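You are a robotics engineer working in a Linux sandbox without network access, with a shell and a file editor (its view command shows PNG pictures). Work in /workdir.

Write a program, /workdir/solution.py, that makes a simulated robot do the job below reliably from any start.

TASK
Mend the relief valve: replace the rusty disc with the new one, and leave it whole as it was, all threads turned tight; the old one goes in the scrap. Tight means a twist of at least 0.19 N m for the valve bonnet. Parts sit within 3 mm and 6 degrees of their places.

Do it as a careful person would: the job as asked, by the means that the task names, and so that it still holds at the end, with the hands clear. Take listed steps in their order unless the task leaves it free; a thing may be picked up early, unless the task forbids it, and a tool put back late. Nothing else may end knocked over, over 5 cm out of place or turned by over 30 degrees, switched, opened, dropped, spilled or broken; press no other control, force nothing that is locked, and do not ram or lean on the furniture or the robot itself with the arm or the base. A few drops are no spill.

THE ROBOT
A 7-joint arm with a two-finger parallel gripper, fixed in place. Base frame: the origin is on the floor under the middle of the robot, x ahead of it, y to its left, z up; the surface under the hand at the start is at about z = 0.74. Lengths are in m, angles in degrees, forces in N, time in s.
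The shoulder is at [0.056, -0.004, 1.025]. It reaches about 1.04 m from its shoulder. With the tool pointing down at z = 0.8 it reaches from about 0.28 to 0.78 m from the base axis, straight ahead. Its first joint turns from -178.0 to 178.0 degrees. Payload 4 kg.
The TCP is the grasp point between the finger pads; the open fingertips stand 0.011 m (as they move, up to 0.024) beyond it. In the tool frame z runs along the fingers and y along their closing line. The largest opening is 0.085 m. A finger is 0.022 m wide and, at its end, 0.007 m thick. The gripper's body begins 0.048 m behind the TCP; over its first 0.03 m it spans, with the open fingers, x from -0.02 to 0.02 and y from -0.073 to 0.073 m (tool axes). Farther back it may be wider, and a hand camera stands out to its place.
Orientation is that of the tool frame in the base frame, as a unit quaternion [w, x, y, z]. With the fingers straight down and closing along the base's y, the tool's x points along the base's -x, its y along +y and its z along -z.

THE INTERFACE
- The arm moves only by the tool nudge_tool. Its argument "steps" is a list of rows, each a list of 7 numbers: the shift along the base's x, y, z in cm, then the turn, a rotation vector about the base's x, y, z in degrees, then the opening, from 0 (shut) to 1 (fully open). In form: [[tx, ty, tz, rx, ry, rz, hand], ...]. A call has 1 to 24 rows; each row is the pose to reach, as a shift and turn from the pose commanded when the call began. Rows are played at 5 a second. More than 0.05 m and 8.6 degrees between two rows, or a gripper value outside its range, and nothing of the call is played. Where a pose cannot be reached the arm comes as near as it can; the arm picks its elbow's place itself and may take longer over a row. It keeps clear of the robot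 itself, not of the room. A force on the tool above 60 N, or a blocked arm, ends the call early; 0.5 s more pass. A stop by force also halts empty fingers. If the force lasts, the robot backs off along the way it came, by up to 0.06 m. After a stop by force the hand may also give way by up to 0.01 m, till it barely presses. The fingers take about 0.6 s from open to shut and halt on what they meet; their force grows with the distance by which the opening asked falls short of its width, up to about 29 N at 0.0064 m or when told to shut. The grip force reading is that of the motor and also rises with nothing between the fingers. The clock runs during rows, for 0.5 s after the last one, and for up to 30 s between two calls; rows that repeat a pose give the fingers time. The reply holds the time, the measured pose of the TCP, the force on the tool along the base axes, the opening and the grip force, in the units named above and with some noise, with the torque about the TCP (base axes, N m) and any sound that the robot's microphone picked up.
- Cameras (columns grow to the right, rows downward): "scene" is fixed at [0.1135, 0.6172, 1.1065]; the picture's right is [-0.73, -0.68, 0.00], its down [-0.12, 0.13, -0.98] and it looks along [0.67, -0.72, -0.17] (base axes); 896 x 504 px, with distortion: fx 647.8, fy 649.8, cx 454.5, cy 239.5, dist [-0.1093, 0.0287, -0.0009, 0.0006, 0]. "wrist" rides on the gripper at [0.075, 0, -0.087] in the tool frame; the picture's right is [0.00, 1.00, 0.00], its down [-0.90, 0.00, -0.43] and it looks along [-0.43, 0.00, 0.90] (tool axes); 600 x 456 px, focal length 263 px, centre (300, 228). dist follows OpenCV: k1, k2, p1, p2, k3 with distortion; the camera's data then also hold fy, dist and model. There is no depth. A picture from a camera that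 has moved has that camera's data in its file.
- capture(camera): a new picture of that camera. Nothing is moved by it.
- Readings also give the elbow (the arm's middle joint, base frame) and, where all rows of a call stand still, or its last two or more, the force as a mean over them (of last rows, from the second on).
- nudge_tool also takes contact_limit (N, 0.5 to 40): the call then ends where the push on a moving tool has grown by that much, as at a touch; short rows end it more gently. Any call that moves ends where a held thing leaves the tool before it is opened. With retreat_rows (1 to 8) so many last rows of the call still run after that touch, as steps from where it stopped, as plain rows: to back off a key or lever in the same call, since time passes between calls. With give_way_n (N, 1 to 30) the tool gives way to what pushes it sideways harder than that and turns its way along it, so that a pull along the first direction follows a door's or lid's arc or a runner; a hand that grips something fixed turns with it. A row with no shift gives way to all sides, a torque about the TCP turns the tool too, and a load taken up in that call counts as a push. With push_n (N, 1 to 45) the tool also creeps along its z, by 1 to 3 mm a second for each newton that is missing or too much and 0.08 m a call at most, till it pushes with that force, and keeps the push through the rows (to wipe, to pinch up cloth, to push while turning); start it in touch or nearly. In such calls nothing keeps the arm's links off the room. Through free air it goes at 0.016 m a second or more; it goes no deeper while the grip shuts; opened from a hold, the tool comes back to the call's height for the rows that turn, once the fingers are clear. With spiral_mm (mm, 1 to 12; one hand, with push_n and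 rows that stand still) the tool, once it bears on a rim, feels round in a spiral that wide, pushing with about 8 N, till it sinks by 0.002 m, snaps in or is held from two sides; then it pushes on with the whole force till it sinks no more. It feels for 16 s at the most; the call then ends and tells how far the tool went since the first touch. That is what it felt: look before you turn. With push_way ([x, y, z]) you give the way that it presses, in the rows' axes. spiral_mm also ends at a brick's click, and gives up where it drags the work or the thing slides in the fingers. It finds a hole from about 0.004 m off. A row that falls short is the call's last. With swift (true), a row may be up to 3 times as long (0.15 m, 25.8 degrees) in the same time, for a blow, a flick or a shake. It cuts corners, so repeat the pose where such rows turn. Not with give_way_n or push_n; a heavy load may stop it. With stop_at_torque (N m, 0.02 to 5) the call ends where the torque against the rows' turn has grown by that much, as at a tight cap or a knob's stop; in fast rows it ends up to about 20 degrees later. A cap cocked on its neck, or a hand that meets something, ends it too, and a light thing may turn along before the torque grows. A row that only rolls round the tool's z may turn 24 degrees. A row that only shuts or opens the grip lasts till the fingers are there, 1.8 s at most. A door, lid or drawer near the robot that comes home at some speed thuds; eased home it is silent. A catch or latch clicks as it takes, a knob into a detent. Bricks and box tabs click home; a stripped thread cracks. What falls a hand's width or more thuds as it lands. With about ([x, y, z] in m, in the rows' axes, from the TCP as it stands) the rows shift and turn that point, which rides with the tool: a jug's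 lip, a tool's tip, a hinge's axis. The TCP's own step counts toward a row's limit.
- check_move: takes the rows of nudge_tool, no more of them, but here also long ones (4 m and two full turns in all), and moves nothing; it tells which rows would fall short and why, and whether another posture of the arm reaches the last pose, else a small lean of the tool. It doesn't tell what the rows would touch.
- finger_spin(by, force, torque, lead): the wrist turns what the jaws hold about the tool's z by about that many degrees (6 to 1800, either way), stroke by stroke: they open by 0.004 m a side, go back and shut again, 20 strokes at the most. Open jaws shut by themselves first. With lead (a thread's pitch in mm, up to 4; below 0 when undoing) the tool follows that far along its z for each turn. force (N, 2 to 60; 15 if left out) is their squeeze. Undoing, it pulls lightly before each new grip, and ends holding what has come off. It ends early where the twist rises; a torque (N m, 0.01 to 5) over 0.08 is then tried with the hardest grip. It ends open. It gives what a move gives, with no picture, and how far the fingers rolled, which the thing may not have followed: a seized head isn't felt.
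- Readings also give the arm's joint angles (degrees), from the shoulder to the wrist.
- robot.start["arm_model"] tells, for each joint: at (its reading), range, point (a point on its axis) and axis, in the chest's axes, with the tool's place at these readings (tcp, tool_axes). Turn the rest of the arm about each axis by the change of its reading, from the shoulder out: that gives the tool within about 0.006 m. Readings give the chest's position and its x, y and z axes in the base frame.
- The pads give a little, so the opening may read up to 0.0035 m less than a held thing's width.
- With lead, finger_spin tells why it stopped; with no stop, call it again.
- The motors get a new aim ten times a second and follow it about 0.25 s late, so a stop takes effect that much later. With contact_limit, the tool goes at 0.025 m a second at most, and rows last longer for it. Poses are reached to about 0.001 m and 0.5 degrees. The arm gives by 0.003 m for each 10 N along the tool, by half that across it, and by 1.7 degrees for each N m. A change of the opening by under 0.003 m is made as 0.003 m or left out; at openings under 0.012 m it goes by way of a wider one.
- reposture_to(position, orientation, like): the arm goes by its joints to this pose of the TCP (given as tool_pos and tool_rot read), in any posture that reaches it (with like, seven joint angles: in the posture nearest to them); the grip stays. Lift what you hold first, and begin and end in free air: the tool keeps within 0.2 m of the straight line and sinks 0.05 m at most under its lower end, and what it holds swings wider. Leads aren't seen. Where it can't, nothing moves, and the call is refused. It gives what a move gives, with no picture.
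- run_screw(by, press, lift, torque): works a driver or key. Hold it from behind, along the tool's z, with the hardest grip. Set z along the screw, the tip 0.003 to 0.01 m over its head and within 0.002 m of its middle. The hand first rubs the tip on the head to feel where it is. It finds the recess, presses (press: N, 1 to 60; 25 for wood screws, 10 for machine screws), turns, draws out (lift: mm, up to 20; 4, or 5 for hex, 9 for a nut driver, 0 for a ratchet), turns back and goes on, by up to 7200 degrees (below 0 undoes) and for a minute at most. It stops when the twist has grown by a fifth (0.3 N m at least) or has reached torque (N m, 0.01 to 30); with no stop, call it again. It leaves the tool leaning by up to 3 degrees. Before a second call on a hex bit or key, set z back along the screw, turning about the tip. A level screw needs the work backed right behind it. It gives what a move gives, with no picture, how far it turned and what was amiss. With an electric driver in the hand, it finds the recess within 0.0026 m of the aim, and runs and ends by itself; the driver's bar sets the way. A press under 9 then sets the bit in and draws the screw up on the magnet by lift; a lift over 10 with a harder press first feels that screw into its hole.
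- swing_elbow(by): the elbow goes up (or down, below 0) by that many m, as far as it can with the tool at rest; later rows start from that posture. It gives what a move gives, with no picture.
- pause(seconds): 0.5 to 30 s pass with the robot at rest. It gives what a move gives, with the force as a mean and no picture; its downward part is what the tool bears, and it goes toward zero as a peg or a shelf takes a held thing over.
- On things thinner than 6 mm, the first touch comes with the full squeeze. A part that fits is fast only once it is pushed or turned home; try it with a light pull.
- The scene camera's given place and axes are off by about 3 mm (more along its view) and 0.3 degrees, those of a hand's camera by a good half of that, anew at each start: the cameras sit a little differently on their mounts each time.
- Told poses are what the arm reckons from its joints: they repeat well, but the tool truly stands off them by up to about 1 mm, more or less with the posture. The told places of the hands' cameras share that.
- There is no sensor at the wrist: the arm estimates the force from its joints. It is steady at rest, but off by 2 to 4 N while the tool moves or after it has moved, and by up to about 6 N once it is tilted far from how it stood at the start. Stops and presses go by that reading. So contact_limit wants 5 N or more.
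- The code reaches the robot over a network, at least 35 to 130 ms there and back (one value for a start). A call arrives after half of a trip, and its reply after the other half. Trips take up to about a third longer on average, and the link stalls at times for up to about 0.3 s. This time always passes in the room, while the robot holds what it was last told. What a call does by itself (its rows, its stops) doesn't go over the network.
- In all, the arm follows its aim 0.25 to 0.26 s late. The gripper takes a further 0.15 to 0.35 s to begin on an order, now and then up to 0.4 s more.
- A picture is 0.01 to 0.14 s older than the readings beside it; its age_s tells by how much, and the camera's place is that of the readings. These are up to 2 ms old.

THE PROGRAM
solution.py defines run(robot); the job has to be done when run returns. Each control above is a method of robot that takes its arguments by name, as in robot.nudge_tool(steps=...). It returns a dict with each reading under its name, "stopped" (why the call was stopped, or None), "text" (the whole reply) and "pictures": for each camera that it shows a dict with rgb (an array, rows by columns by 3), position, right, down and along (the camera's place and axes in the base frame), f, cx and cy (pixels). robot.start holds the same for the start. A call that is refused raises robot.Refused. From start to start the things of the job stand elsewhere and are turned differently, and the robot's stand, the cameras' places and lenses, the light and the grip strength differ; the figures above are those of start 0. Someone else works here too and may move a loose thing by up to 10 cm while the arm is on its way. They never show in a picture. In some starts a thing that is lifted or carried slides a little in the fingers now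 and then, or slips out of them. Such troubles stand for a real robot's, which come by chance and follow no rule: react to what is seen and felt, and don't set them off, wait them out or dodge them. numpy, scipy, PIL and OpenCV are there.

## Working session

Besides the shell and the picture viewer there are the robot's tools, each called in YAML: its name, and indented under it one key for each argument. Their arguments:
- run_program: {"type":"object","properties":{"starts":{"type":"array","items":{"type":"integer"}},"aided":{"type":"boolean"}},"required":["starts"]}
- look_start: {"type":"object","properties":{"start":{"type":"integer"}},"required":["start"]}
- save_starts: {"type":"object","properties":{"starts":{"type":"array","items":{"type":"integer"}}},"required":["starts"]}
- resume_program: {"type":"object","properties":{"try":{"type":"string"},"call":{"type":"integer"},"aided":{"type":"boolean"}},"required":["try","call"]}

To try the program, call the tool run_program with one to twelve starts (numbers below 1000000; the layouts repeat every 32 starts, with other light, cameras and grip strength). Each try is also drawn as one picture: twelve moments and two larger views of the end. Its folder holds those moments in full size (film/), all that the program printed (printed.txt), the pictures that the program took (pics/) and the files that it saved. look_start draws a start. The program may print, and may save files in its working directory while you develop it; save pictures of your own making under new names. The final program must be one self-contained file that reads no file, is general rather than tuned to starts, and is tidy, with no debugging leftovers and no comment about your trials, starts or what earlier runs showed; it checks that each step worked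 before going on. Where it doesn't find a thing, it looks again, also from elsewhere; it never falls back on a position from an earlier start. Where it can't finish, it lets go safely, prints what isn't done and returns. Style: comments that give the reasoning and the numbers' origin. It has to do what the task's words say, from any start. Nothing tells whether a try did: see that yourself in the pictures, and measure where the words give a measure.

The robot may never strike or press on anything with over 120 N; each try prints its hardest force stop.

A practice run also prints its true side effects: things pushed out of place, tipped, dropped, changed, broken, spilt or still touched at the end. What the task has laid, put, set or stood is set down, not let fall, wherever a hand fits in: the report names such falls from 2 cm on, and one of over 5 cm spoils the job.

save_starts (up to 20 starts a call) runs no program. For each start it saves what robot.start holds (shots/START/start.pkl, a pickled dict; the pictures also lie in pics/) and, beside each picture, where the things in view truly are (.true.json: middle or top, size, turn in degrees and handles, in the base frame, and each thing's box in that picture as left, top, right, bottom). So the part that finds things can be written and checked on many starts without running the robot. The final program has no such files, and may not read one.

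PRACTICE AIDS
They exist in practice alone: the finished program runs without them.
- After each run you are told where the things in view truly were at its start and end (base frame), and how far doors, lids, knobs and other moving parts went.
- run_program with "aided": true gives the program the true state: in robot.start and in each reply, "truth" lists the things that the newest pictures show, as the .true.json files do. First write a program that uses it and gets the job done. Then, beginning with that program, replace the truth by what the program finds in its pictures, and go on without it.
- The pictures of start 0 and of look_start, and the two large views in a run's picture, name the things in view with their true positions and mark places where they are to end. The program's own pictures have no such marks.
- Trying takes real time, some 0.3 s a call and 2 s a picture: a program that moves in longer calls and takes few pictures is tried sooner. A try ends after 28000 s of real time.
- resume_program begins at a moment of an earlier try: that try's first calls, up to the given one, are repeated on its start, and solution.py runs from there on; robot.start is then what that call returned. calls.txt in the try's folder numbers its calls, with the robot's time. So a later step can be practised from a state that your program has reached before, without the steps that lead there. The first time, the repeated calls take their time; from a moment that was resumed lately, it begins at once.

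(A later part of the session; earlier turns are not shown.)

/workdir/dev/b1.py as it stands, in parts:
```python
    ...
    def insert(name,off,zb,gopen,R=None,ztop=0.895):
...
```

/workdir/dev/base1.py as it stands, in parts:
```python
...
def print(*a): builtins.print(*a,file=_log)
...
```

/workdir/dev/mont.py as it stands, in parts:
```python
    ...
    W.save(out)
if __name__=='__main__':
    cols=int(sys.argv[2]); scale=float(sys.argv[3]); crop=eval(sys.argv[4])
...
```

View /tmp/a.png

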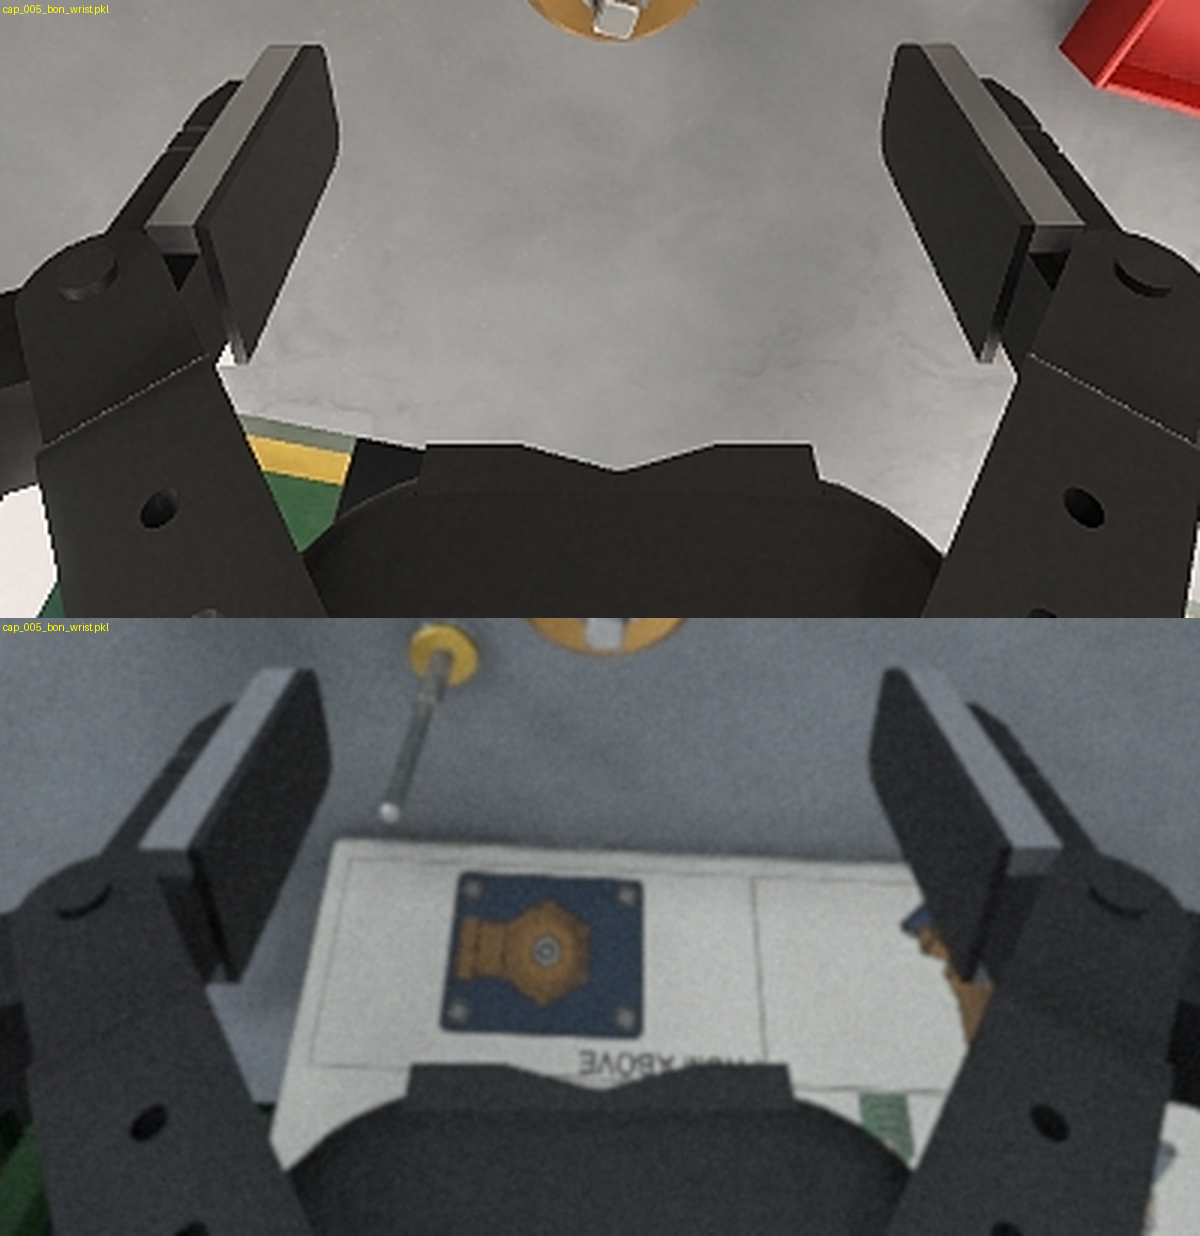

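```bash
mkdir -p /workdir/src; cd /workdir; cat > dev/vis0.py <<'E'
import numpy as np, cv2, pickle, glob
from scipy.spatial.transform import Rotation as Rot
MM=0.001
UP=np.array([0,0,1.])
def unit(v): return v/np.linalg.norm(v)
def quat2R(q): return Rot.from_quat([q[1],q[2],q[3],q[0]]).as_matrix()
def frame_of(axis):
    a=unit(np.cross(axis,[1,0,0] if abs(axis[0])<0.9 else [0,1,0]))
    return np.column_stack([a,np.cross(axis,a),axis])
class View:
    def __init__(s,reply,mount=None):
        pic=reply['pictures']['wrist']
        s.tcp=np.array(reply['tool_pos']); s.tool=quat2R(reply['tool_rot']); s.width=reply['grip_width']
        s.eye=np.array(pic['position']); s.axes=np.array([pic['right'],pic['down'],pic['along']])
        s.told=(s.tool.T@(s.eye-s.tcp),s.axes@s.tool)
        if mount is not None: s.mount(mount)
        s.f=pic['f']; s.c=np.array([pic['cx'],pic['cy']])-0.5
        s.rgb=pic['rgb']; im=s.rgb.astype(np.float32)
        sm=cv2.GaussianBlur(im,(0,0),1.0)
        top=sm[:260:2,::2].reshape(-1,3); m=np.median(top,0)
        for k in range(2):
            q=top/m; ok=np.abs(q/q.mean(1,keepdims=True)-1).max(1)<0.05; m=np.median(top[ok],0) if ok.sum()>100 else m
        s.im=im/m; s.sm=sm/m
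        lum=s.im.mean(2); ch=np.dstack([lum,(s.im[...,0]-s.im[...,2])*0.8,(s.im[...,1]-0.5*(s.im[...,0]+s.im[...,2]))*1.0])
        ch=cv2.GaussianBlur(ch,(0,0),0.7)
        s.gx=cv2.Sobel(ch,-1,1,0,scale=1/8); s.gy=cv2.Sobel(ch,-1,0,1,scale=1/8)
        s.grain=float(np.median(np.linalg.norm(s.gx[:260],axis=2)))
    def mount(s,m):
        s.eye=s.tcp+s.tool@m[0]; s.axes=m[1]@s.tool.T
    def cam(s,P): return (P-s.eye)@s.axes.T
    def px(s,P):
        q=s.cam(P); return s.c+s.f*q[...,:2]/np.maximum(q[...,2:],1e-3)
    def ray(s,uv):
        uv=np.asarray(uv,float); d=np.concatenate([(uv-s.c)/s.f,np.ones_like(uv[...,:1])],-1); return d@s.axes
    def ground(s,uv,z):
        d=s.ray(uv); return s.eye+d*(z-s.eye[2])/d[...,2:]
    def behind_hand(s,P):
        Q=(P-s.tcp)@s.tool; e=(s.eye-s.tcp)@s.tool
        tip=0.0235-0.0125*(s.width/0.085)**2.5
        hid=s.px(P)[:,1]>392
        for x in (0.012,0.004,-0.004,-0.012):
            t=(x-Q[:,0])/(e[0]-Q[:,0]+1e-9); X=Q+t[:,None]*(e-Q); back=tip+0.001-X[:,2]; out=np.abs(X[:,1])-s.width/2+0.0005
            hid|=(t>0)&(t<1)&(back>0)&(out>0)&(out<0.010+0.3*back+np.where(back>0.03,1,0))
        return hid
    def edges(s,P,T,reach):
        uv=s.px(P); t=s.px(P+T*1e-4)-uv; t/=np.linalg.norm(t,axis=1,keepdims=True)+1e-12; n=t[:,::-1]*[1,-1]
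        d=np.arange(-reach-0.5,reach+0.51,0.5)
        g=0
        for side in (-1,0,1):
            xy=((uv+side*t)[:,None]+d[None,:,None]*n[:,None]).astype(np.float32)
            g=g+cv2.remap(s.gx,xy,None,cv2.INTER_CUBIC)*n[:,None,:1]+cv2.remap(s.gy,xy,None,cv2.INTER_CUBIC)*n[:,None,1:]
        g=np.linalg.norm(g,axis=2)/3
        mid=g[:,1:-1]; peak=(mid>=g[:,:-2])&(mid>g[:,2:])
        strength=mid**2/(mid**2+(2.5*s.grain+0.008)**2)
        k=np.argmax(peak*np.sqrt(mid)*np.exp(-0.5*(d[1:-1]/(0.6*reach))**2),1); i=np.arange(len(k))
        a,b,c=g[i,k],g[i,k+1],g[i,k+2]
        off=d[k+1]+0.25*np.clip((a-c)/np.minimum(a-2*b+c,-1e-9),-1,1)
        return n,off,strength[i,k]*peak[i,k]
    def jac(s,P,n):
        q=s.cam(P); J=np.column_stack([n[:,0],n[:,1],-(n*q[:,:2]).sum(1)/q[:,2]])*s.f/q[:,2:]
        return J@s.axes
    def inside(s,P,m=3):
        uv=s.px(P); return (s.cam(P)[:,2]>0.02)&(uv>m).all(1)&(uv<np.array([599,455])-m).all(1)
def load(f,mount=None):
    d=pickle.load(open(f,'rb')); v=View(d,mount); v.truth=d.get('truth'); v.name=f; return v
E
cat > /tmp/t.py <<'E'
import sys; sys.path.insert(0,'/workdir/dev')
from vis0 import *
v=load('runs/008_start4/cap_005_bon_wrist.pkl')
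def back(uv,ax,val):
    d=v.ray(uv)@v.tool; e=v.told[0]; return np.round((e+d*(val*MM-e[ax])/d[ax])*1000,1)
S=lambda x,y:(100+x/3-0.33,250+y/3-.33)
for nm,p in dict(tipf=(324,46),tipr=(339,140),rear1=(335,165),rear2=(250,358),fb=(205,230)).items(): print(nm,back(S(*p),1,-42.5))
for nm,p in dict(tipf=(897,46),tipr=(881,140),rear1=(885,165),rear2=(981,358)).items(): print(nm,back(S(*p),1,42.5))
for nm,p in dict(a=(427,444),b=(522,444),c=(618,470),d=(716,444),e=(812,444),f=(819,478)).items(): print(nm,back(S(*p),2,-48),back(S(*p),0,20))
E
python3 /tmp/t.py
```

```text
Traceback (most recent call last):
  File "/tmp/t.py", line 3, in <module>
    v=load('runs/008_start4/cap_005_bon_wrist.pkl')
  File "/workdir/dev/vis0.py", line 65, in load
    d=pickle.load(open(f,'rb')); v=View(d,mount); v.truth=d.get('truth'); v.name=f; return v
                                   ~~~~^^^^^^^^^
  File "/workdir/dev/vis0.py", line 13, in __init__
    s.tcp=np.array(reply['tool_pos']); s.tool=quat2R(reply['tool_rot']); s.width=reply['grip_width']
                   ~~~~~^^^^^^^^^^^^
KeyError: 'tool_pos'
```

```bash
cd /workdir; python3 -c "
import pickle
d=pickle.load(open('runs/008_start4/cap_005_bon_wrist.pkl','rb')); print(d.keys()); print(d['text'][:600]); print(d['pictures']['wrist'].keys())"; grep -n "capture" runs/008_start4/calls.txt | head -3; sed -n 1,12p runs/008_start4/calls.txt | cut -c1-300
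```

```text
dict_keys(['stopped', 'text', 'taken', 'truth', 'pictures'])
taken
dict_keys(['position', 'right', 'down', 'along', 'f', 'cx', 'cy', 'age_s', 'rgb'])
3:3 8.5 s capture
5:5 11.2 s capture
7:7 14.9 s capture
1 1.0 s nudge_tool
2 8.3 s reposture_to
3 8.5 s capture
4 11.1 s nudge_tool
5 11.2 s capture
6 14.8 s nudge_tool
7 14.9 s capture
8 17.6 s nudge_tool
9 17.7 s capture
10 19.6 s nudge_tool
11 19.8 s capture
12 23.7 s nudge_tool
```

```bash
cd /workdir; python3 - <<'E'
import re
s=open('dev/vis0.py').read()
s=s.replace("""    def __init__(s,reply,mount=None):
        pic=reply['pictures']['wrist']
        s.tcp=np.array(reply['tool_pos']); s.tool=quat2R(reply['tool_rot']); s.width=reply['grip_width']
        s.eye=np.array(pic['position']); s.axes=np.array([pic['right'],pic['down'],pic['along']])
        s.told=(s.tool.T@(s.eye-s.tcp),s.axes@s.tool)
""","""    def __init__(s,pic,told,width,mount=None):
        s.eye=np.array(pic['position']); s.axes=Rot.from_matrix([pic['right'],pic['down'],pic['along']]).as_matrix()
        s.told=told; s.tool=s.axes.T@told[1]; s.tcp=s.eye-s.tool@told[0]; s.width=width
""")
s=s[:s.index('def load(')]+'''
import re,functools
@functools.lru_cache(None)
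def told_of(n):
    d=pickle.load(open(f'/workdir/shots/{n}/start.pkl','rb')); p=d['pictures']['wrist']; R=quat2R(d['tool_rot'])
    return R.T@(np.array(p['position'])-d['tool_pos']),Rot.from_matrix([p['right'],p['down'],p['along']]).as_matrix()@R
@functools.lru_cache(None)
def states(run):
    out=[];w=0.085;p=None
    for l in open(run+'/log.txt'):
        if l.startswith('=='): w=float(re.search(r' w (\\S+)',l).group(1)); p=eval(re.search(r'\\[.*?\\]',l).group(0))
        if l.startswith('truth'): out.append((w,p))
    return out
def load(f,mount=None):
    run,name=f.rsplit('/',1); n=int(run.split('start')[1])
    d=pickle.load(open(f,'rb')); w,p=states(run)[int(name[4:7])-1]
    v=View(d['pictures']['wrist'],told_of(n),w,mount); v.truth=d.get('truth'); v.name=name[4:-10]; v.logged=p; return v
def loadstart(n):
    d=pickle.load(open(f'/workdir/shots/{n}/start.pkl','rb')); return View(d['pictures']['wrist'],told_of(n),0.085)
STARTS=[0,1,2,4,5,6,7,8,9,10,12,19]
def caps(n,pat): return sorted(glob.glob(f'/workdir/runs/008_start{n}/cap_*{pat}_wrist.pkl'))
'''
open('dev/vis0.py','w').write(s)
E
cat >> /tmp/t.py <<'E'
for f in caps(4,'')[::8]:
    v=load(f); print(v.name,np.round((v.tcp-v.logged)*1000,2),v.width,round(v.grain,4))
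E
python3 /tmp/t.py
```

```text
tipf [  6.5 -42.5  13.5]
tipr [-11.1 -42.5  12.9]
rear1 [-13.4 -42.5   9.6]
rear2 [-13.2 -42.5 -24.2]
fb [  9.1 -42.5 -25.6]
tipf [10.7 42.5  7.2]
tipr [-5.8 42.5  6.5]
rear1 [-8.1 42.5  3.6]
rear2 [ -7.1  42.5 -28.7]
a [  8.8 -14.4 -48. ] [ 20.  -12.  -54.9]
b [  8.8  -6.7 -48. ] [ 20.   -5.6 -54.9]
c [  5.3   1.2 -48. ] [ 20.    0.9 -56.6]
d [  8.7   9.2 -48. ] [ 20.    7.5 -54.9]
e [  8.7  17.  -48. ] [ 20.  14. -55.]
f [  4.2  18.1 -48. ] [ 20.   13.9 -57.1]
001_over0 [1.51 0.08 0.31] 0.0852 0.0034
009_loose [ 1.71 -0.43 -0.25] 0.0559 0.0034
017_upper_grip [ 1.79 -0.29 -0.06] 0.0319 0.0036
025_spring_carried [ 2.17 -0.15  0.27] 0.0288 0.0035
033_lower_down [ 1.94 -0.03  0.08] 0.0532 0.003
041_old_grip [ 1.87 -0.12  0.48] 0.0067 0.0036
050_new_grip2 [ 1.56  0.09 -0.25] 0.0067 0.0035
058_guide_grip2 [ 2.15 -0.04  0.17] 0.0199 0.0029
066_lower_grip2 [1.84 0.15 0.01] 0.0319 0.0029
074_spring_grip2 [ 1.78 -0.34 -0.15] 0.0288 0.0035
082_upper_grip2 [ 1.87 -0.38  0.07] 0.0319 0.0049
090_bonnet_grip2 [ 1.78 -0.19 -0.11] 0.0428 0.0031
098_screw [ 1.64 -0.66  0.17] 0.042 0.0034
```

```bash
cd /workdir; ls runs/008_start4/pics | head -5; cat runs/008_start4/pics/000_wrist.json; echo; cat shots/4/pics/*wrist.json; python3 -c "
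import pickle
d=pickle.load(open('shots/4/start.pkl','rb')); print(d['tool_pos'],d['tool_rot'],d['pictures']['wrist']['position'])"; sed -n 1,3p runs/008_start4/log.txt | cut -c1-150; cat runs/008_start4/pics/00[1-3]*wrist.json
```

```text
000_scene.json
000_scene.png
000_wrist.json
000_wrist.png
004_wrist.json
{"position": [0.2306, 0.2941, 1.1338], "right": [-0.0002, 1.0, 0.0009], "down": [0.9034, -0.0002, 0.4288], "along": [0.4288, 0.0009, -0.9034], "f": 262.7, "cx": 300.0, "cy": 228.0, "age_s": 0.025}
{"position": [0.2306, 0.2941, 1.1338], "right": [-0.0002, 1.0, 0.0009], "down": [0.9034, -0.0002, 0.4288], "along": [0.4288, 0.0009, -0.9034], "f": 262.7, "cx": 300.0, "cy": 228.0, "age_s": 0.025}[0.3045, 0.2945, 1.0456] [0.0, 0.0, 1.0, 0.0] [0.2306 0.2941 1.1338]
== go t 1.0 [0.3045, 0.2944, 1.1002] err [ 0.  -0.1  0.2] F [1.0, -0.4, -2.5] M [0.14, 0.2, -0.03] w 0.0852 gf 0.0 J [50, 10, 0, 86, 0, 84, 130] []
== rep t 8.3 [0.5502, 0.1596, 1.0796] err [0. 0. 0.] F [0.0, 0.7, -0.9] M [0.03, 0.2, 0.0] w 0.0852 gf 0.0 J [18, 29, 0, 62, 0, 89, 0] []
truth over0 [('new disc', [0.62, 0.295, 0.792], 0, -122.0), ('valve bonnet', [0.68, 0.2, 0.858], 0, -90.0)]cat: 'runs/008_start4/pics/00[1-3]*wrist.json': No such file or directory
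```

```bash
cd /workdir; cat > /tmp/t.py <<'E'
import sys; sys.path.insert(0,'/workdir/dev')
from vis0 import *
a=np.radians(25.46); 
NOM=np.array([[0,1,0],[-np.cos(a),0,-np.sin(a)],[-np.sin(a),0,np.cos(a)]])
for n in (4,7):
  d=pickle.load(open(f'shots/{n}/start.pkl','rb')); p=d['pictures']['wrist']
  print(told_of(n)[0]*1000)
  for f in caps(n,'')[:12]+caps(n,'')[12::9]+caps(n,'screw'):
    v=load(f); R=v.axes.T@NOM
    print(v.name.ljust(20),np.round(R.T@(v.eye-v.logged)*1000,1),np.round((v.eye-v.logged-R@[0.075,0,-0.088])*1000,1),np.round(np.degrees(np.arctan2(R[1,0],R[0,0]))),np.round(R[:2,2]*57.3,2))
E
python3 /tmp/t.py
```

```text
[ 73.9  -0.4 -88.2]
001_over0            [ 75.5   0.1 -88.4] [0.5 0.1 0.4] 18.0 [-0.33 -0.02]
002_over             [ 75.9   0.1 -88.3] [ 0.9 -0.2  0.3] -7.0 [-0.15 -0.03]
003_over             [ 75.4   1.4 -88.2] [ 1.2 -0.8  0.2] 38.0 [ 0.03 -0.02]
004_over             [ 75.9   0.2 -87.8] [0.9 0.1 0.2] 18.0 [22.94  7.51]
005_bon              [ 76.1   0.8 -87. ] [ 1.4 -0.4 -1. ] 18.0 [0.15 0.13]
006_bon              [ 74.8  -1.  -87.9] [ 0.8 -0.5 -0.1] -132.0 [-0.2  -0.08]
007_bon              [ 73.9   0.2 -87.6] [ 1.  -0.5 -0.4] 138.0 [-0.21  0.17]
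008_bonlow           [ 74.7  -0.7 -88.2] [ 0.7 -0.3  0.2] -132.0 [-0.17 -0.14]
009_loose            [ 75.5   0.6 -87.9] [ 0.7 -0.4 -0.1] 18.0 [0.   0.07]
010_loose            [ 75.9   0.6 -88.2] [ 1.  -0.3  0.2] 18.0 [-0.2  -0.16]
011_bonnet_grip      [ 75.5   0.8 -88.2] [ 0.7 -0.6  0.2] 18.0 [-0.14  0.48]
012_bonnet_lift      [ 75.7   0.2 -87.9] [ 0.7  0.  -0.1] 18.0 [-0.18  0.47]
013_bonnet_carried   [ 75.6   0.6 -88.6] [ 0.7 -0.4  0.6] 18.0 [-0.17  0.44]
022_spring_pre       [ 76.3   0.2 -88.7] [1.3 0.2 0.7] 18.0 [-0.06  0.42]
031_lower_carried    [ 75.6   0.4 -87.6] [ 0.7 -0.2 -0.4] 18.0 [-0.15  0.37]
040_old_pre          [ 75.2   0.8 -88. ] [ 0.5 -0.7 -0. ] 18.0 [-0.02  0.41]
050_new_grip2        [ 75.4   0.3 -87.9] [ 0.5 -0.1 -0.1] 28.0 [-0.27  0.25]
059_guide_lift2      [ 75.6   0.5 -88. ] [ 0.7 -0.3 -0. ] 18.0 [-0.29  0.19]
068_lower_above      [ 75.6   0.6 -88.1] [ 0.8 -0.4  0.1] 18.0 [-0.25  0.24]
077_spring_enter     [ 76.    0.6 -88. ] [ 1.2 -0.3 -0. ] 18.0 [-0.28  0.22]
086_upper_seated     [ 75.6   0.4 -88.3] [ 0.7 -0.2  0.3] 18.0 [-0.26  0.21]
095_screw            [ 74.8  -0.5 -88. ] [ 0.6 -0.2  0. ] -132.0 [0.03 0.12]
095_screw            [ 74.8  -0.5 -88. ] [ 0.6 -0.2  0. ] -132.0 [0.03 0.12]
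096_screw            [ 74.8  -0.7 -88.1] [ 0.6 -0.3  0.1] -132.0 [-0.04  0.16]
097_screw            [ 74.7  -0.7 -87.7] [ 0.7 -0.2 -0.3] -132.0 [0.17 0.16]
098_screw            [ 75.8  -0.1 -88.3] [ 0.8 -0.1  0.3] -14.0 [0.18 0.36]
[ 74.4   0.8 -87.9]
001_over0            [ 75.8  -0.4 -88. ] [ 0.8  0.5 -0. ] 9.0 [-0.09  0.1 ]
002_over             [ 75.8  -0.2 -88.5] [0.9 0.  0.5] -16.0 [-0.07 -0.07]
003_over             [ 75.6  -0.1 -87.8] [ 0.5  0.4 -0.3] 32.0 [ 0.05 -0.43]
004_over             [ 76.    0.2 -87.8] [ 1.  -0.   0.2] 9.0 [23.96  3.9 ]
005_bon              [ 75.9  -0.1 -88.1] [0.9 0.3 0.1] 9.0 [ 0.01 -0.04]
006_bon              [ 74.   -0.1 -88.2] [0.9 0.6 0.2] -141.0 [-0.09 -0.06]
007_bon              [ 74.6   1.3 -88.2] [1.3 0.5 0.2] 129.0 [-0.09  0.15]
008_bonlow           [ 74.1   0.  -88.2] [0.6 0.6 0.2] -141.0 [-0.08 -0.04]
009_loose            [ 76.   -0.2 -88.2] [1.  0.4 0.1] 9.0 [-0.16 -0.17]
010_loose            [ 75.7  -0.4 -88. ] [0.6 0.5 0. ] 9.0 [-0.24 -0.03]
011_bonnet_grip      [ 75.8  -0.6 -88.1] [0.7 0.7 0.1] 9.0 [ 0.28 -0.13]
012_bonnet_lift      [ 75.7  -0.4 -87.6] [ 0.6  0.5 -0.4] 9.0 [ 0.25 -0.15]
013_bonnet_carried   [ 75.6  -0.2 -88.4] [0.6 0.3 0.4] 9.0 [ 0.21 -0.12]
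022_spring_pre       [ 75.8  -0.4 -88.3] [0.8 0.5 0.3] 9.0 [ 0.21 -0.12]
031_lower_carried    [ 75.9  -1.2 -87.5] [ 0.7  1.4 -0.5] 9.0 [0.08 0.09]
040_old_pre          [ 75.8  -0.6 -87.7] [ 0.7  0.7 -0.3] 9.0 [0.06 0.05]
050_new_grip2        [ 75.9  -0.5 -88. ] [0.9 0.6 0. ] 3.0 [ 0.12 -0.02]
059_guide_lift2      [ 75.7  -0.4 -88.1] [0.7 0.5 0.1] 9.0 [ 0.13 -0.18]
068_lower_above      [ 76.1  -0.5 -88.1] [1.  0.7 0.1] 9.0 [ 0.16 -0.17]
```

```bash
cd /workdir; python3 - <<'E'
s=open('dev/vis0.py').read()
s=s[:s.index('import re,functools')]+'''
import re,functools
_a=np.radians(25.46)
NOM=(np.array([0.075,0,-0.088]),np.array([[0,1,0],[-np.cos(_a),0,-np.sin(_a)],[-np.sin(_a),0,np.cos(_a)]]))
@functools.lru_cache(None)
def err_of(n):
    d=pickle.load(open(f'/workdir/shots/{n}/start.pkl','rb')); p=d['pictures']['wrist']; R=quat2R(d['tool_rot'])
    A=Rot.from_matrix([p['right'],p['down'],p['along']]).as_matrix()
    return np.array(p['position'])-d['tool_pos']-R@NOM[0], A.T@NOM[1]@R.T
@functools.lru_cache(None)
def states(run):
    out=[];w=0.085;p=None
    for l in open(run+'/log.txt'):
        if l.startswith('=='): w=float(re.search(r' w (\\S+)',l).group(1)); p=eval(re.search(r'\\[.*?\\]',l).group(0))
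        if l.startswith('truth'): out.append((w,p))
    return out
def mk(pic,n,w,mount):
    dp,dR=err_of(n); A=Rot.from_matrix([pic['right'],pic['down'],pic['along']]).as_matrix()
    tool=dR.T@A.T@NOM[1]; tcp=pic['position']-dp-tool@NOM[0]
    return View(pic,tcp,tool,w,mount or NOM)
def load(f,mount=None):
    run,name=f.rsplit('/',1); n=int(run.split('start')[1])
    d=pickle.load(open(f,'rb')); w,p=states(run)[int(name[4:7])-1]
    v=mk(d['pictures']['wrist'],n,w,mount); v.truth=d.get('truth'); v.name=name[4:-10]; v.logged=p; return v
def loadstart(n):
    d=pickle.load(open(f'/workdir/shots/{n}/start.pkl','rb')); return mk(d['pictures']['wrist'],n,0.085,None)
STARTS=[0,1,2,4,5,6,7,8,9,10,12,19]
def caps(n,pat): return sorted(glob.glob(f'/workdir/runs/008_start{n}/cap_*{pat}_wrist.pkl'))
'''
i=s.index("    def __init__(s,pic,told"); j=s.index("        s.f=pic['f']")
s=s[:i]+"""    def __init__(s,pic,tcp,tool,width,mount):
        s.tcp,s.tool,s.width=tcp,tool,width; s.mount(mount)
"""+s[j:]
open('dev/vis0.py','w').write(s)
E
cat > dev/calib.py <<'E'
import sys; sys.path.insert(0,'/workdir/dev')
from vis0 import *
LINES=np.array([[[-10.7,42.5,6],[-10.2,42.5,-24]],[[7,42.5,10.3],[-6,42.5,9.7]],[[8.8,9,-48],[8.8,14.8,-48]],[[8.6,7,-48],[6,1.5,-48]],[[8.2,15.8,-48],[5,16.6,-48]]])
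def pts(L):
    P=[];T=[];I=[]
    for i,(a,b) in enumerate(L):
        for sg in (1,-1):
            m=np.array([1,sg,1]); n=[16,8,8,8,3][i]
            for t in np.linspace(0,1,n): P.append((a+t*(b-a))*m*MM); T.append(unit((b-a)*m)); I.append((i,t,sg))
    return np.array(P),np.array(T),np.array(I)
def calibrate(views,L=LINES):
    P,T,I=pts(L); x=np.zeros(6); sig=np.array([1.5*MM]*3+[np.radians(0.2)]*3)
    for reach in (9,9,5,3,2,1.5):
        m=(NOM[0]+x[:3],NOM[1]@Rot.from_rotvec(x[3:]).as_matrix().T)
        H=np.diag(sig**-2.); g=-x/sig**2; res=[]
        for v in views:
            v.mount(m); W=v.tcp+P@v.tool.T; n,off,w=v.edges(W,T@v.tool.T,reach); res.append((off,w))
            J=v.jac(W,n)@v.tool; J=-np.hstack([J,np.cross(P-m[0],J)])
            w=w/(1+(off/(0.4*reach))**2)**2/0.5**2/len(views)
            H+=(J.T*w)@J; g+=(J.T*w)@off
        x+=np.linalg.solve(H,g)
    return (NOM[0]+x[:3],NOM[1]@Rot.from_rotvec(x[3:]).as_matrix().T),x,res
if __name__=='__main__':
    np.set_printoptions(precision=2,suppress=True,linewidth=200)
    VS={n:[loadstart(n)]+([load(f) for f in caps(n,'')[:7]] if n in STARTS else []) for n in range(32)}
    L=LINES.copy()
    for it in range(4):
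        X=[];OFF=[];WW=[]
        for n,vs in VS.items():
            m,x,res=calibrate(vs,L); X.append(x); OFF.append(np.mean([r[0] for r in res],0))
        X=np.array(X); good=np.array([np.mean(np.abs(o)<0.6) for o in OFF])
        print(it,'mean',np.median(X,0)*[1e3,1e3,1e3,57.3,57.3,57.3],'sd',X.std(0)*[1e3,1e3,1e3,57.3,57.3,57.3],good)
        # move the lines by the mean residual and the mean mount shift
        P,T,I=pts(L); v=VS[4][0]; v.mount(NOM); W=v.tcp+P@v.tool.T; n_,_,_=v.edges(W,T@v.tool.T,2); J=v.jac(W,n_)@v.tool
        xm=X[good>0.6].mean(0); o=np.median(OFF,0)-np.hstack([J,np.cross(P-NOM[0],J)])@xm
        for i in range(len(L)):
            k=I[:,0]==i; ax=[0,2,0,0,1][i]; A=np.column_stack([1-I[k,1],I[k,1]])*(J[k,ax]*(I[k,2] if ax==1 else 1))[:,None]
            L[i,:,ax]+=np.linalg.lstsq(A,o[k],rcond=None)[0]/MM
    print(L.round(2).tolist())
    for n,vs in VS.items():
        m,x,res=calibrate(vs,L); print(n,x*[1e3,1e3,1e3,57.3,57.3,57.3],np.median([np.abs(r[0]) for r in res]).round(2), np.std([calibrate([v],L)[1][:3]*1e3 for v in vs],0), err_of(n)[0]*1e3)
E
python3 dev/calib.py
```

```text
0 mean [ 0.35 -0.14 -0.44  0.01 -0.08  0.01] sd [1.44 0.94 1.02 0.1  0.05 0.11] [1.   1.   0.99 0.99 1.   0.77 1.   0.81 0.99 0.95 0.93 0.99 0.9  0.99 0.99 0.9  0.94 0.59 1.   0.8  0.92 0.71 0.7  0.98 0.55 0.64 0.99 0.98 0.57 0.63 0.9  0.86]
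1 mean [-0.11 -0.11 -0.23  0.02  0.01  0.01] sd [1.45 0.94 1.16 0.1  0.06 0.13] [1.   1.   1.   1.   1.   0.8  1.   0.87 1.   1.   1.   0.98 0.85 1.   0.98 0.95 0.95 1.   1.   0.79 1.   0.63 0.7  0.99 0.98 0.57 0.99 0.98 0.6  0.59 0.99 0.94]
2 mean [ 0.02 -0.12 -0.23  0.03  0.01  0.  ] sd [1.45 0.94 1.15 0.12 0.06 0.13] [1.   1.   1.   1.   1.   0.85 1.   0.8  1.   1.   1.   0.98 0.91 1.   0.98 0.95 0.95 1.   0.99 0.9  1.   0.6  0.67 1.   0.98 0.64 0.99 0.97 0.59 0.69 0.99 0.94]
3 mean [-0.13 -0.12 -0.11  0.03  0.01  0.02] sd [1.44 0.93 1.09 0.12 0.06 0.13] [1.   1.   1.   1.   1.   0.79 1.   0.81 1.   1.   1.   0.98 0.92 0.99 0.98 0.95 0.94 1.   0.99 0.88 0.6  0.58 0.62 0.98 0.98 0.6  0.97 0.97 0.56 0.67 0.99 0.94]
[[[-10.61, 42.5, 6.0], [-10.7, 42.5, -24.0]], [[7.0, 42.5, 10.77], [-6.0, 42.5, 10.85]], [[9.7, 9.0, -48.0], [9.72, 14.8, -48.0]], [[9.3, 7.0, -48.0], [6.77, 1.5, -48.0]], [[8.2, 15.8, -48.0], [5.0, 16.66, -48.0]]]
0 [ 0.84 -0.18  0.92 -0.22  0.01 -0.08] 0.07 [0.11 0.06 0.42] [0.7 0.  0.2]
1 [ 0.14  0.19 -0.15  0.05 -0.02  0.1 ] 0.09 [0.5  0.23 0.32] [ 0.7  -0.58  0.  ]
2 [-1.9  -0.74 -0.16 -0.02 -0.06 -0.07] 0.09 [0.06 0.03 0.05] [-1.2  0.2 -0.1]
3 [ 1.07  0.27 -0.37  0.07 -0.   -0.1 ] 0.05 [0. 0. 0.] [ 0.68 -0.8  -0.05]
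4 [-0.96 -1.45  0.49  0.01 -0.06  0.08] 0.07 [0.02 0.02 0.02] [ 1.1 -0.4  0.2]
5 [-1.15 -0.36  1.14 -0.26  0.04  0.37] 0.35 [0.11 0.22 0.56] [-1.   0.9  0.1]
6 [-1.94 -1.35 -0.21 -0.05 -0.03 -0.05] 0.06 [0.04 0.02 0.03] [-0.82  0.8  -0.05]
7 [-0.05  0.33  0.44  0.23  0.03 -0.25] 0.39 [0.12 0.25 0.53] [ 0.6  0.8 -0.1]
8 [ 3.4  -1.29 -0.29  0.06 -0.    0.13] 0.07 [0.11 0.16 0.56] [-0.7 -1.   0.3]
9 [0.64 1.73 0.86 0.05 0.05 0.05] 0.08 [0.04 0.1  0.51] [ 0.2  -1.52  0.3 ]
10 [-1.47 -0.91  2.07  0.05 -0.   -0.12] 0.08 [0.09 0.11 0.33] [ 0.58 -0.55  0.05]
11 [ 0.61 -0.49 -1.45 -0.06  0.08  0.07] 0.05 [0. 0. 0.] [ 0.6  -0.95  0.1 ]
12 [-1.55 -0.16  1.46  0.02 -0.    0.1 ] 0.4 [0.04 0.24 0.54] [-0.92  0.17  0.05]
13 [-1.27  0.82  0.19 -0.1  -0.14  0.  ] 0.06 [0. 0. 0.] [0.78 0.9  0.05]
14 [ 3.43  1.83 -2.37 -0.01  0.    0.12] 0.04 [0. 0. 0.] [ 0.02 -0.75 -0.25]
15 [-1.35  0.15  0.39  0.11 -0.09  0.08] 0.08 [0. 0. 0.] [-0.1  -0.85  0.3 ]
16 [ 0.58  0.75  0.12  0.03  0.06 -0.06] 0.1 [0. 0. 0.] [-0.7   0.85  0.1 ]
17 [-0.84 -1.01 -1.24 -0.11  0.03  0.06] 0.08 [0. 0. 0.] [-0.52 -1.15  0.25]
18 [-1.75  0.34 -0.1   0.05  0.01  0.13] 0.04 [0. 0. 0.] [-0.5   1.05  0.4 ]
19 [ 0.84 -1.   -0.36  0.04  0.01  0.12] 0.6 [0.07 0.08 0.52] [-0.3 -0.5 -0.1]
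20 [-0.62  0.59  0.6  -0.34  0.03  0.18] 0.51 [0. 0. 0.] [0.6 1.2 0.1]
21 [ 2.46 -0.67 -1.3   0.04  0.05  0.03] 0.5 [0. 0. 0.] [-1.52  0.53  0.35]
22 [-0.36  0.31  0.52 -0.03 -0.01  0.06] 0.33 [0. 0. 0.] [ 0.3  0.9 -0. ]
23 [-0.66 -2.48  0.57  0.07 -0.01  0.01] 0.05 [0. 0. 0.] [ 1.15 -0.65  0.  ]
24 [ 1.26 -0.44 -2.79 -0.01  0.04 -0.03] 0.07 [0. 0. 0.] [-1.  -0.1  0. ]
25 [ 0.85  0.17 -0.88 -0.29 -0.05  0.21] 0.33 [0. 0. 0.] [-1.1   0.35  0.  ]
26 [-0.81  0.57 -0.72  0.08  0.   -0.01] 0.08 [0. 0. 0.] [0.8 0.7 0.2]
27 [ 0.37 -0.4  -0.09  0.06 -0.06 -0.07] 0.06 [0. 0. 0.] [ 0.02 -0.45 -0.15]
28 [-2.1  -0.38  0.77  0.07 -0.09  0.21] 0.51 [0. 0. 0.] [-0.88 -0.08 -0.45]
29 [ 1.68  1.47 -1.9   0.07 -0.12 -0.14] 0.27 [0. 0. 0.] [ 0.4   0.95 -0.1 ]
30 [-0.03 -0.09  2.03  0.18  0.2  -0.01] 0.08 [0. 0. 0.] [ 0.8  -0.85 -0.  ]
31 [ 0.92  1.25 -0.16  0.01  0.08 -0.05] 0.04 [0. 0. 0.] [0.88 1.1  0.15]
```

```bash
cd /workdir; cat > /tmp/t.py <<'E'
import sys; sys.path.insert(0,'/workdir/dev')
from calib import *
np.set_printoptions(precision=1,suppress=True,linewidth=220)
L=np.array([[[-10.61, 42.5, 6.0], [-10.7, 42.5, -24.0]], [[7.0, 42.5, 10.77], [-6.0, 42.5, 10.85]], [[9.7, 9.0, -48.0], [9.72, 14.8, -48.0]], [[9.3, 7.0, -48.0], [6.77, 1.5, -48.0]], [[8.2, 15.8, -48.0], [5.0, 16.66, -48.0]]])
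P,T,I=pts(L); ims=[]
for n in (4,5,7,12,19,9):
    v=load(caps(n,'')[4]); m,x,res=calibrate([v],L); print(n,x*1e3)
    for sg in (1,-1): print('  ',[res[0][0][(I[:,0]==i)&(I[:,2]==sg)][::3] for i in range(5)])
    S=4; im=cv2.resize(v.rgb[250:420,150:450],None,fx=S,fy=S,interpolation=cv2.INTER_CUBIC)
    for u in v.px(v.tcp+P@v.tool.T): cv2.circle(im,tuple(np.round((u+0.5-[150,250])*S-0.5).astype(int)),1,(255,0,0),-1)
    ims.append(im)
cv2.imwrite('/tmp/a.png',cv2.resize(np.vstack([np.hstack(ims[:2]),np.hstack(ims[2:4]),np.hstack(ims[4:])])[...,::-1],None,fx=0.75,fy=0.75,interpolation=cv2.INTER_AREA))
E
python3 /tmp/t.py
```

```text
4 [-0.9 -1.5  0.5 -0.1 -1.5  1.1]
   [array([ 0.1, -0. , -0. ,  0.1,  0.1,  0. ]), array([-0.1, -0.2, -0.1]), array([ 0.,  0., -0.]), array([-0. , -0. ,  0.1]), array([0.])]
   [array([ 0., -0., -0., -0.,  0.,  0.]), array([0. , 0.1, 0.1]), array([-0.1, -0.1, -0.1]), array([-0.1, -0.1, -0. ]), array([0.])]
5 [-1.2 -0.6  1.7  1.5  1.1  0.4]
   [array([ 0.2,  0. ,  0. ,  0. ,  0. , -0. ]), array([1.3, 1.1, 1.1]), array([-1.5,  0.5, -0.9]), array([ 0.5, -0.5, -0.9]), array([-1.8])]
   [array([-0.1,  0.1,  0.1,  0. ,  0. ,  0. ]), array([-1.5, -1.2, -1.1]), array([ 1.,  0., -1.]), array([-0.8,  1. , -1.8]), array([-0.4])]
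7 [-0.2  0.4  0.7  4.5  1.8 -4. ]
   [array([-0.1, -0.1, -0.1, -0.1, -0. , -0.1]), array([0.7, 0.6, 0.6]), array([-1.7,  0.5,  0.7]), array([ 0.3, -0.5, -1.2]), array([0.5])]
   [array([-0.5, -0.1, -0.1,  0.1,  0.1,  0.2]), array([-1.8,  0.6, -1.8]), array([ 1. ,  0. , -0.9]), array([-0.8,  1.2, -0.4]), array([0.2])]
12 [-1.6 -0.3  2.  -0.2 -0.2  0.5]
   [array([ 0.7, -0. , -0.1, -0. , -0.1,  0. ]), array([0.4, 0.2, 0.1]), array([-1.8, -0. ,  0.2]), array([0.5, 0.1, 1.6]), array([-1.8])]
   [array([-0.7,  0.1,  0.1, -0. , -0.1,  0.1]), array([-0.9, -0.6, -1.8]), array([ 1.2, -0.1,  1.4]), array([-1.4, -0.2,  1.3]), array([-1.])]
19 [ 0.7 -0.8  0.5 -2.8  1.7  5.7]
   [array([ 1.1,  0.3,  0.1,  0. , -0.1, -0.2]), array([ 1. ,  0.1, -1.2]), array([-0.3, -1.5,  0.9]), array([-0.2, -0.7, -0.8]), array([1.2])]
   [array([ 0.3,  0.3,  0.2,  0.1,  0.1, -0.1]), array([-1.1, -0.7, -0.9]), array([ 0.1, -0.6,  0.4]), array([-1.1, -0.3,  0.5]), array([0.])]
9 [0.6 1.6 0.8 0.7 0.8 0. ]
   [array([ 0. ,  0.1,  0. , -0. , -0. ,  0. ]), array([ 0.1, -0. , -0. ]), array([-0., -0., -0.]), array([0.3, 0. , 0. ]), array([-0.2])]
   [array([ 0.1, -0. , -0. , -0. , -0.1,  0. ]), array([-0.2, -0.1, -0. ]), array([-0.2, -0.1,  0.1]), array([ 0.9, -0.1, -0.1]), array([-0.])]
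```

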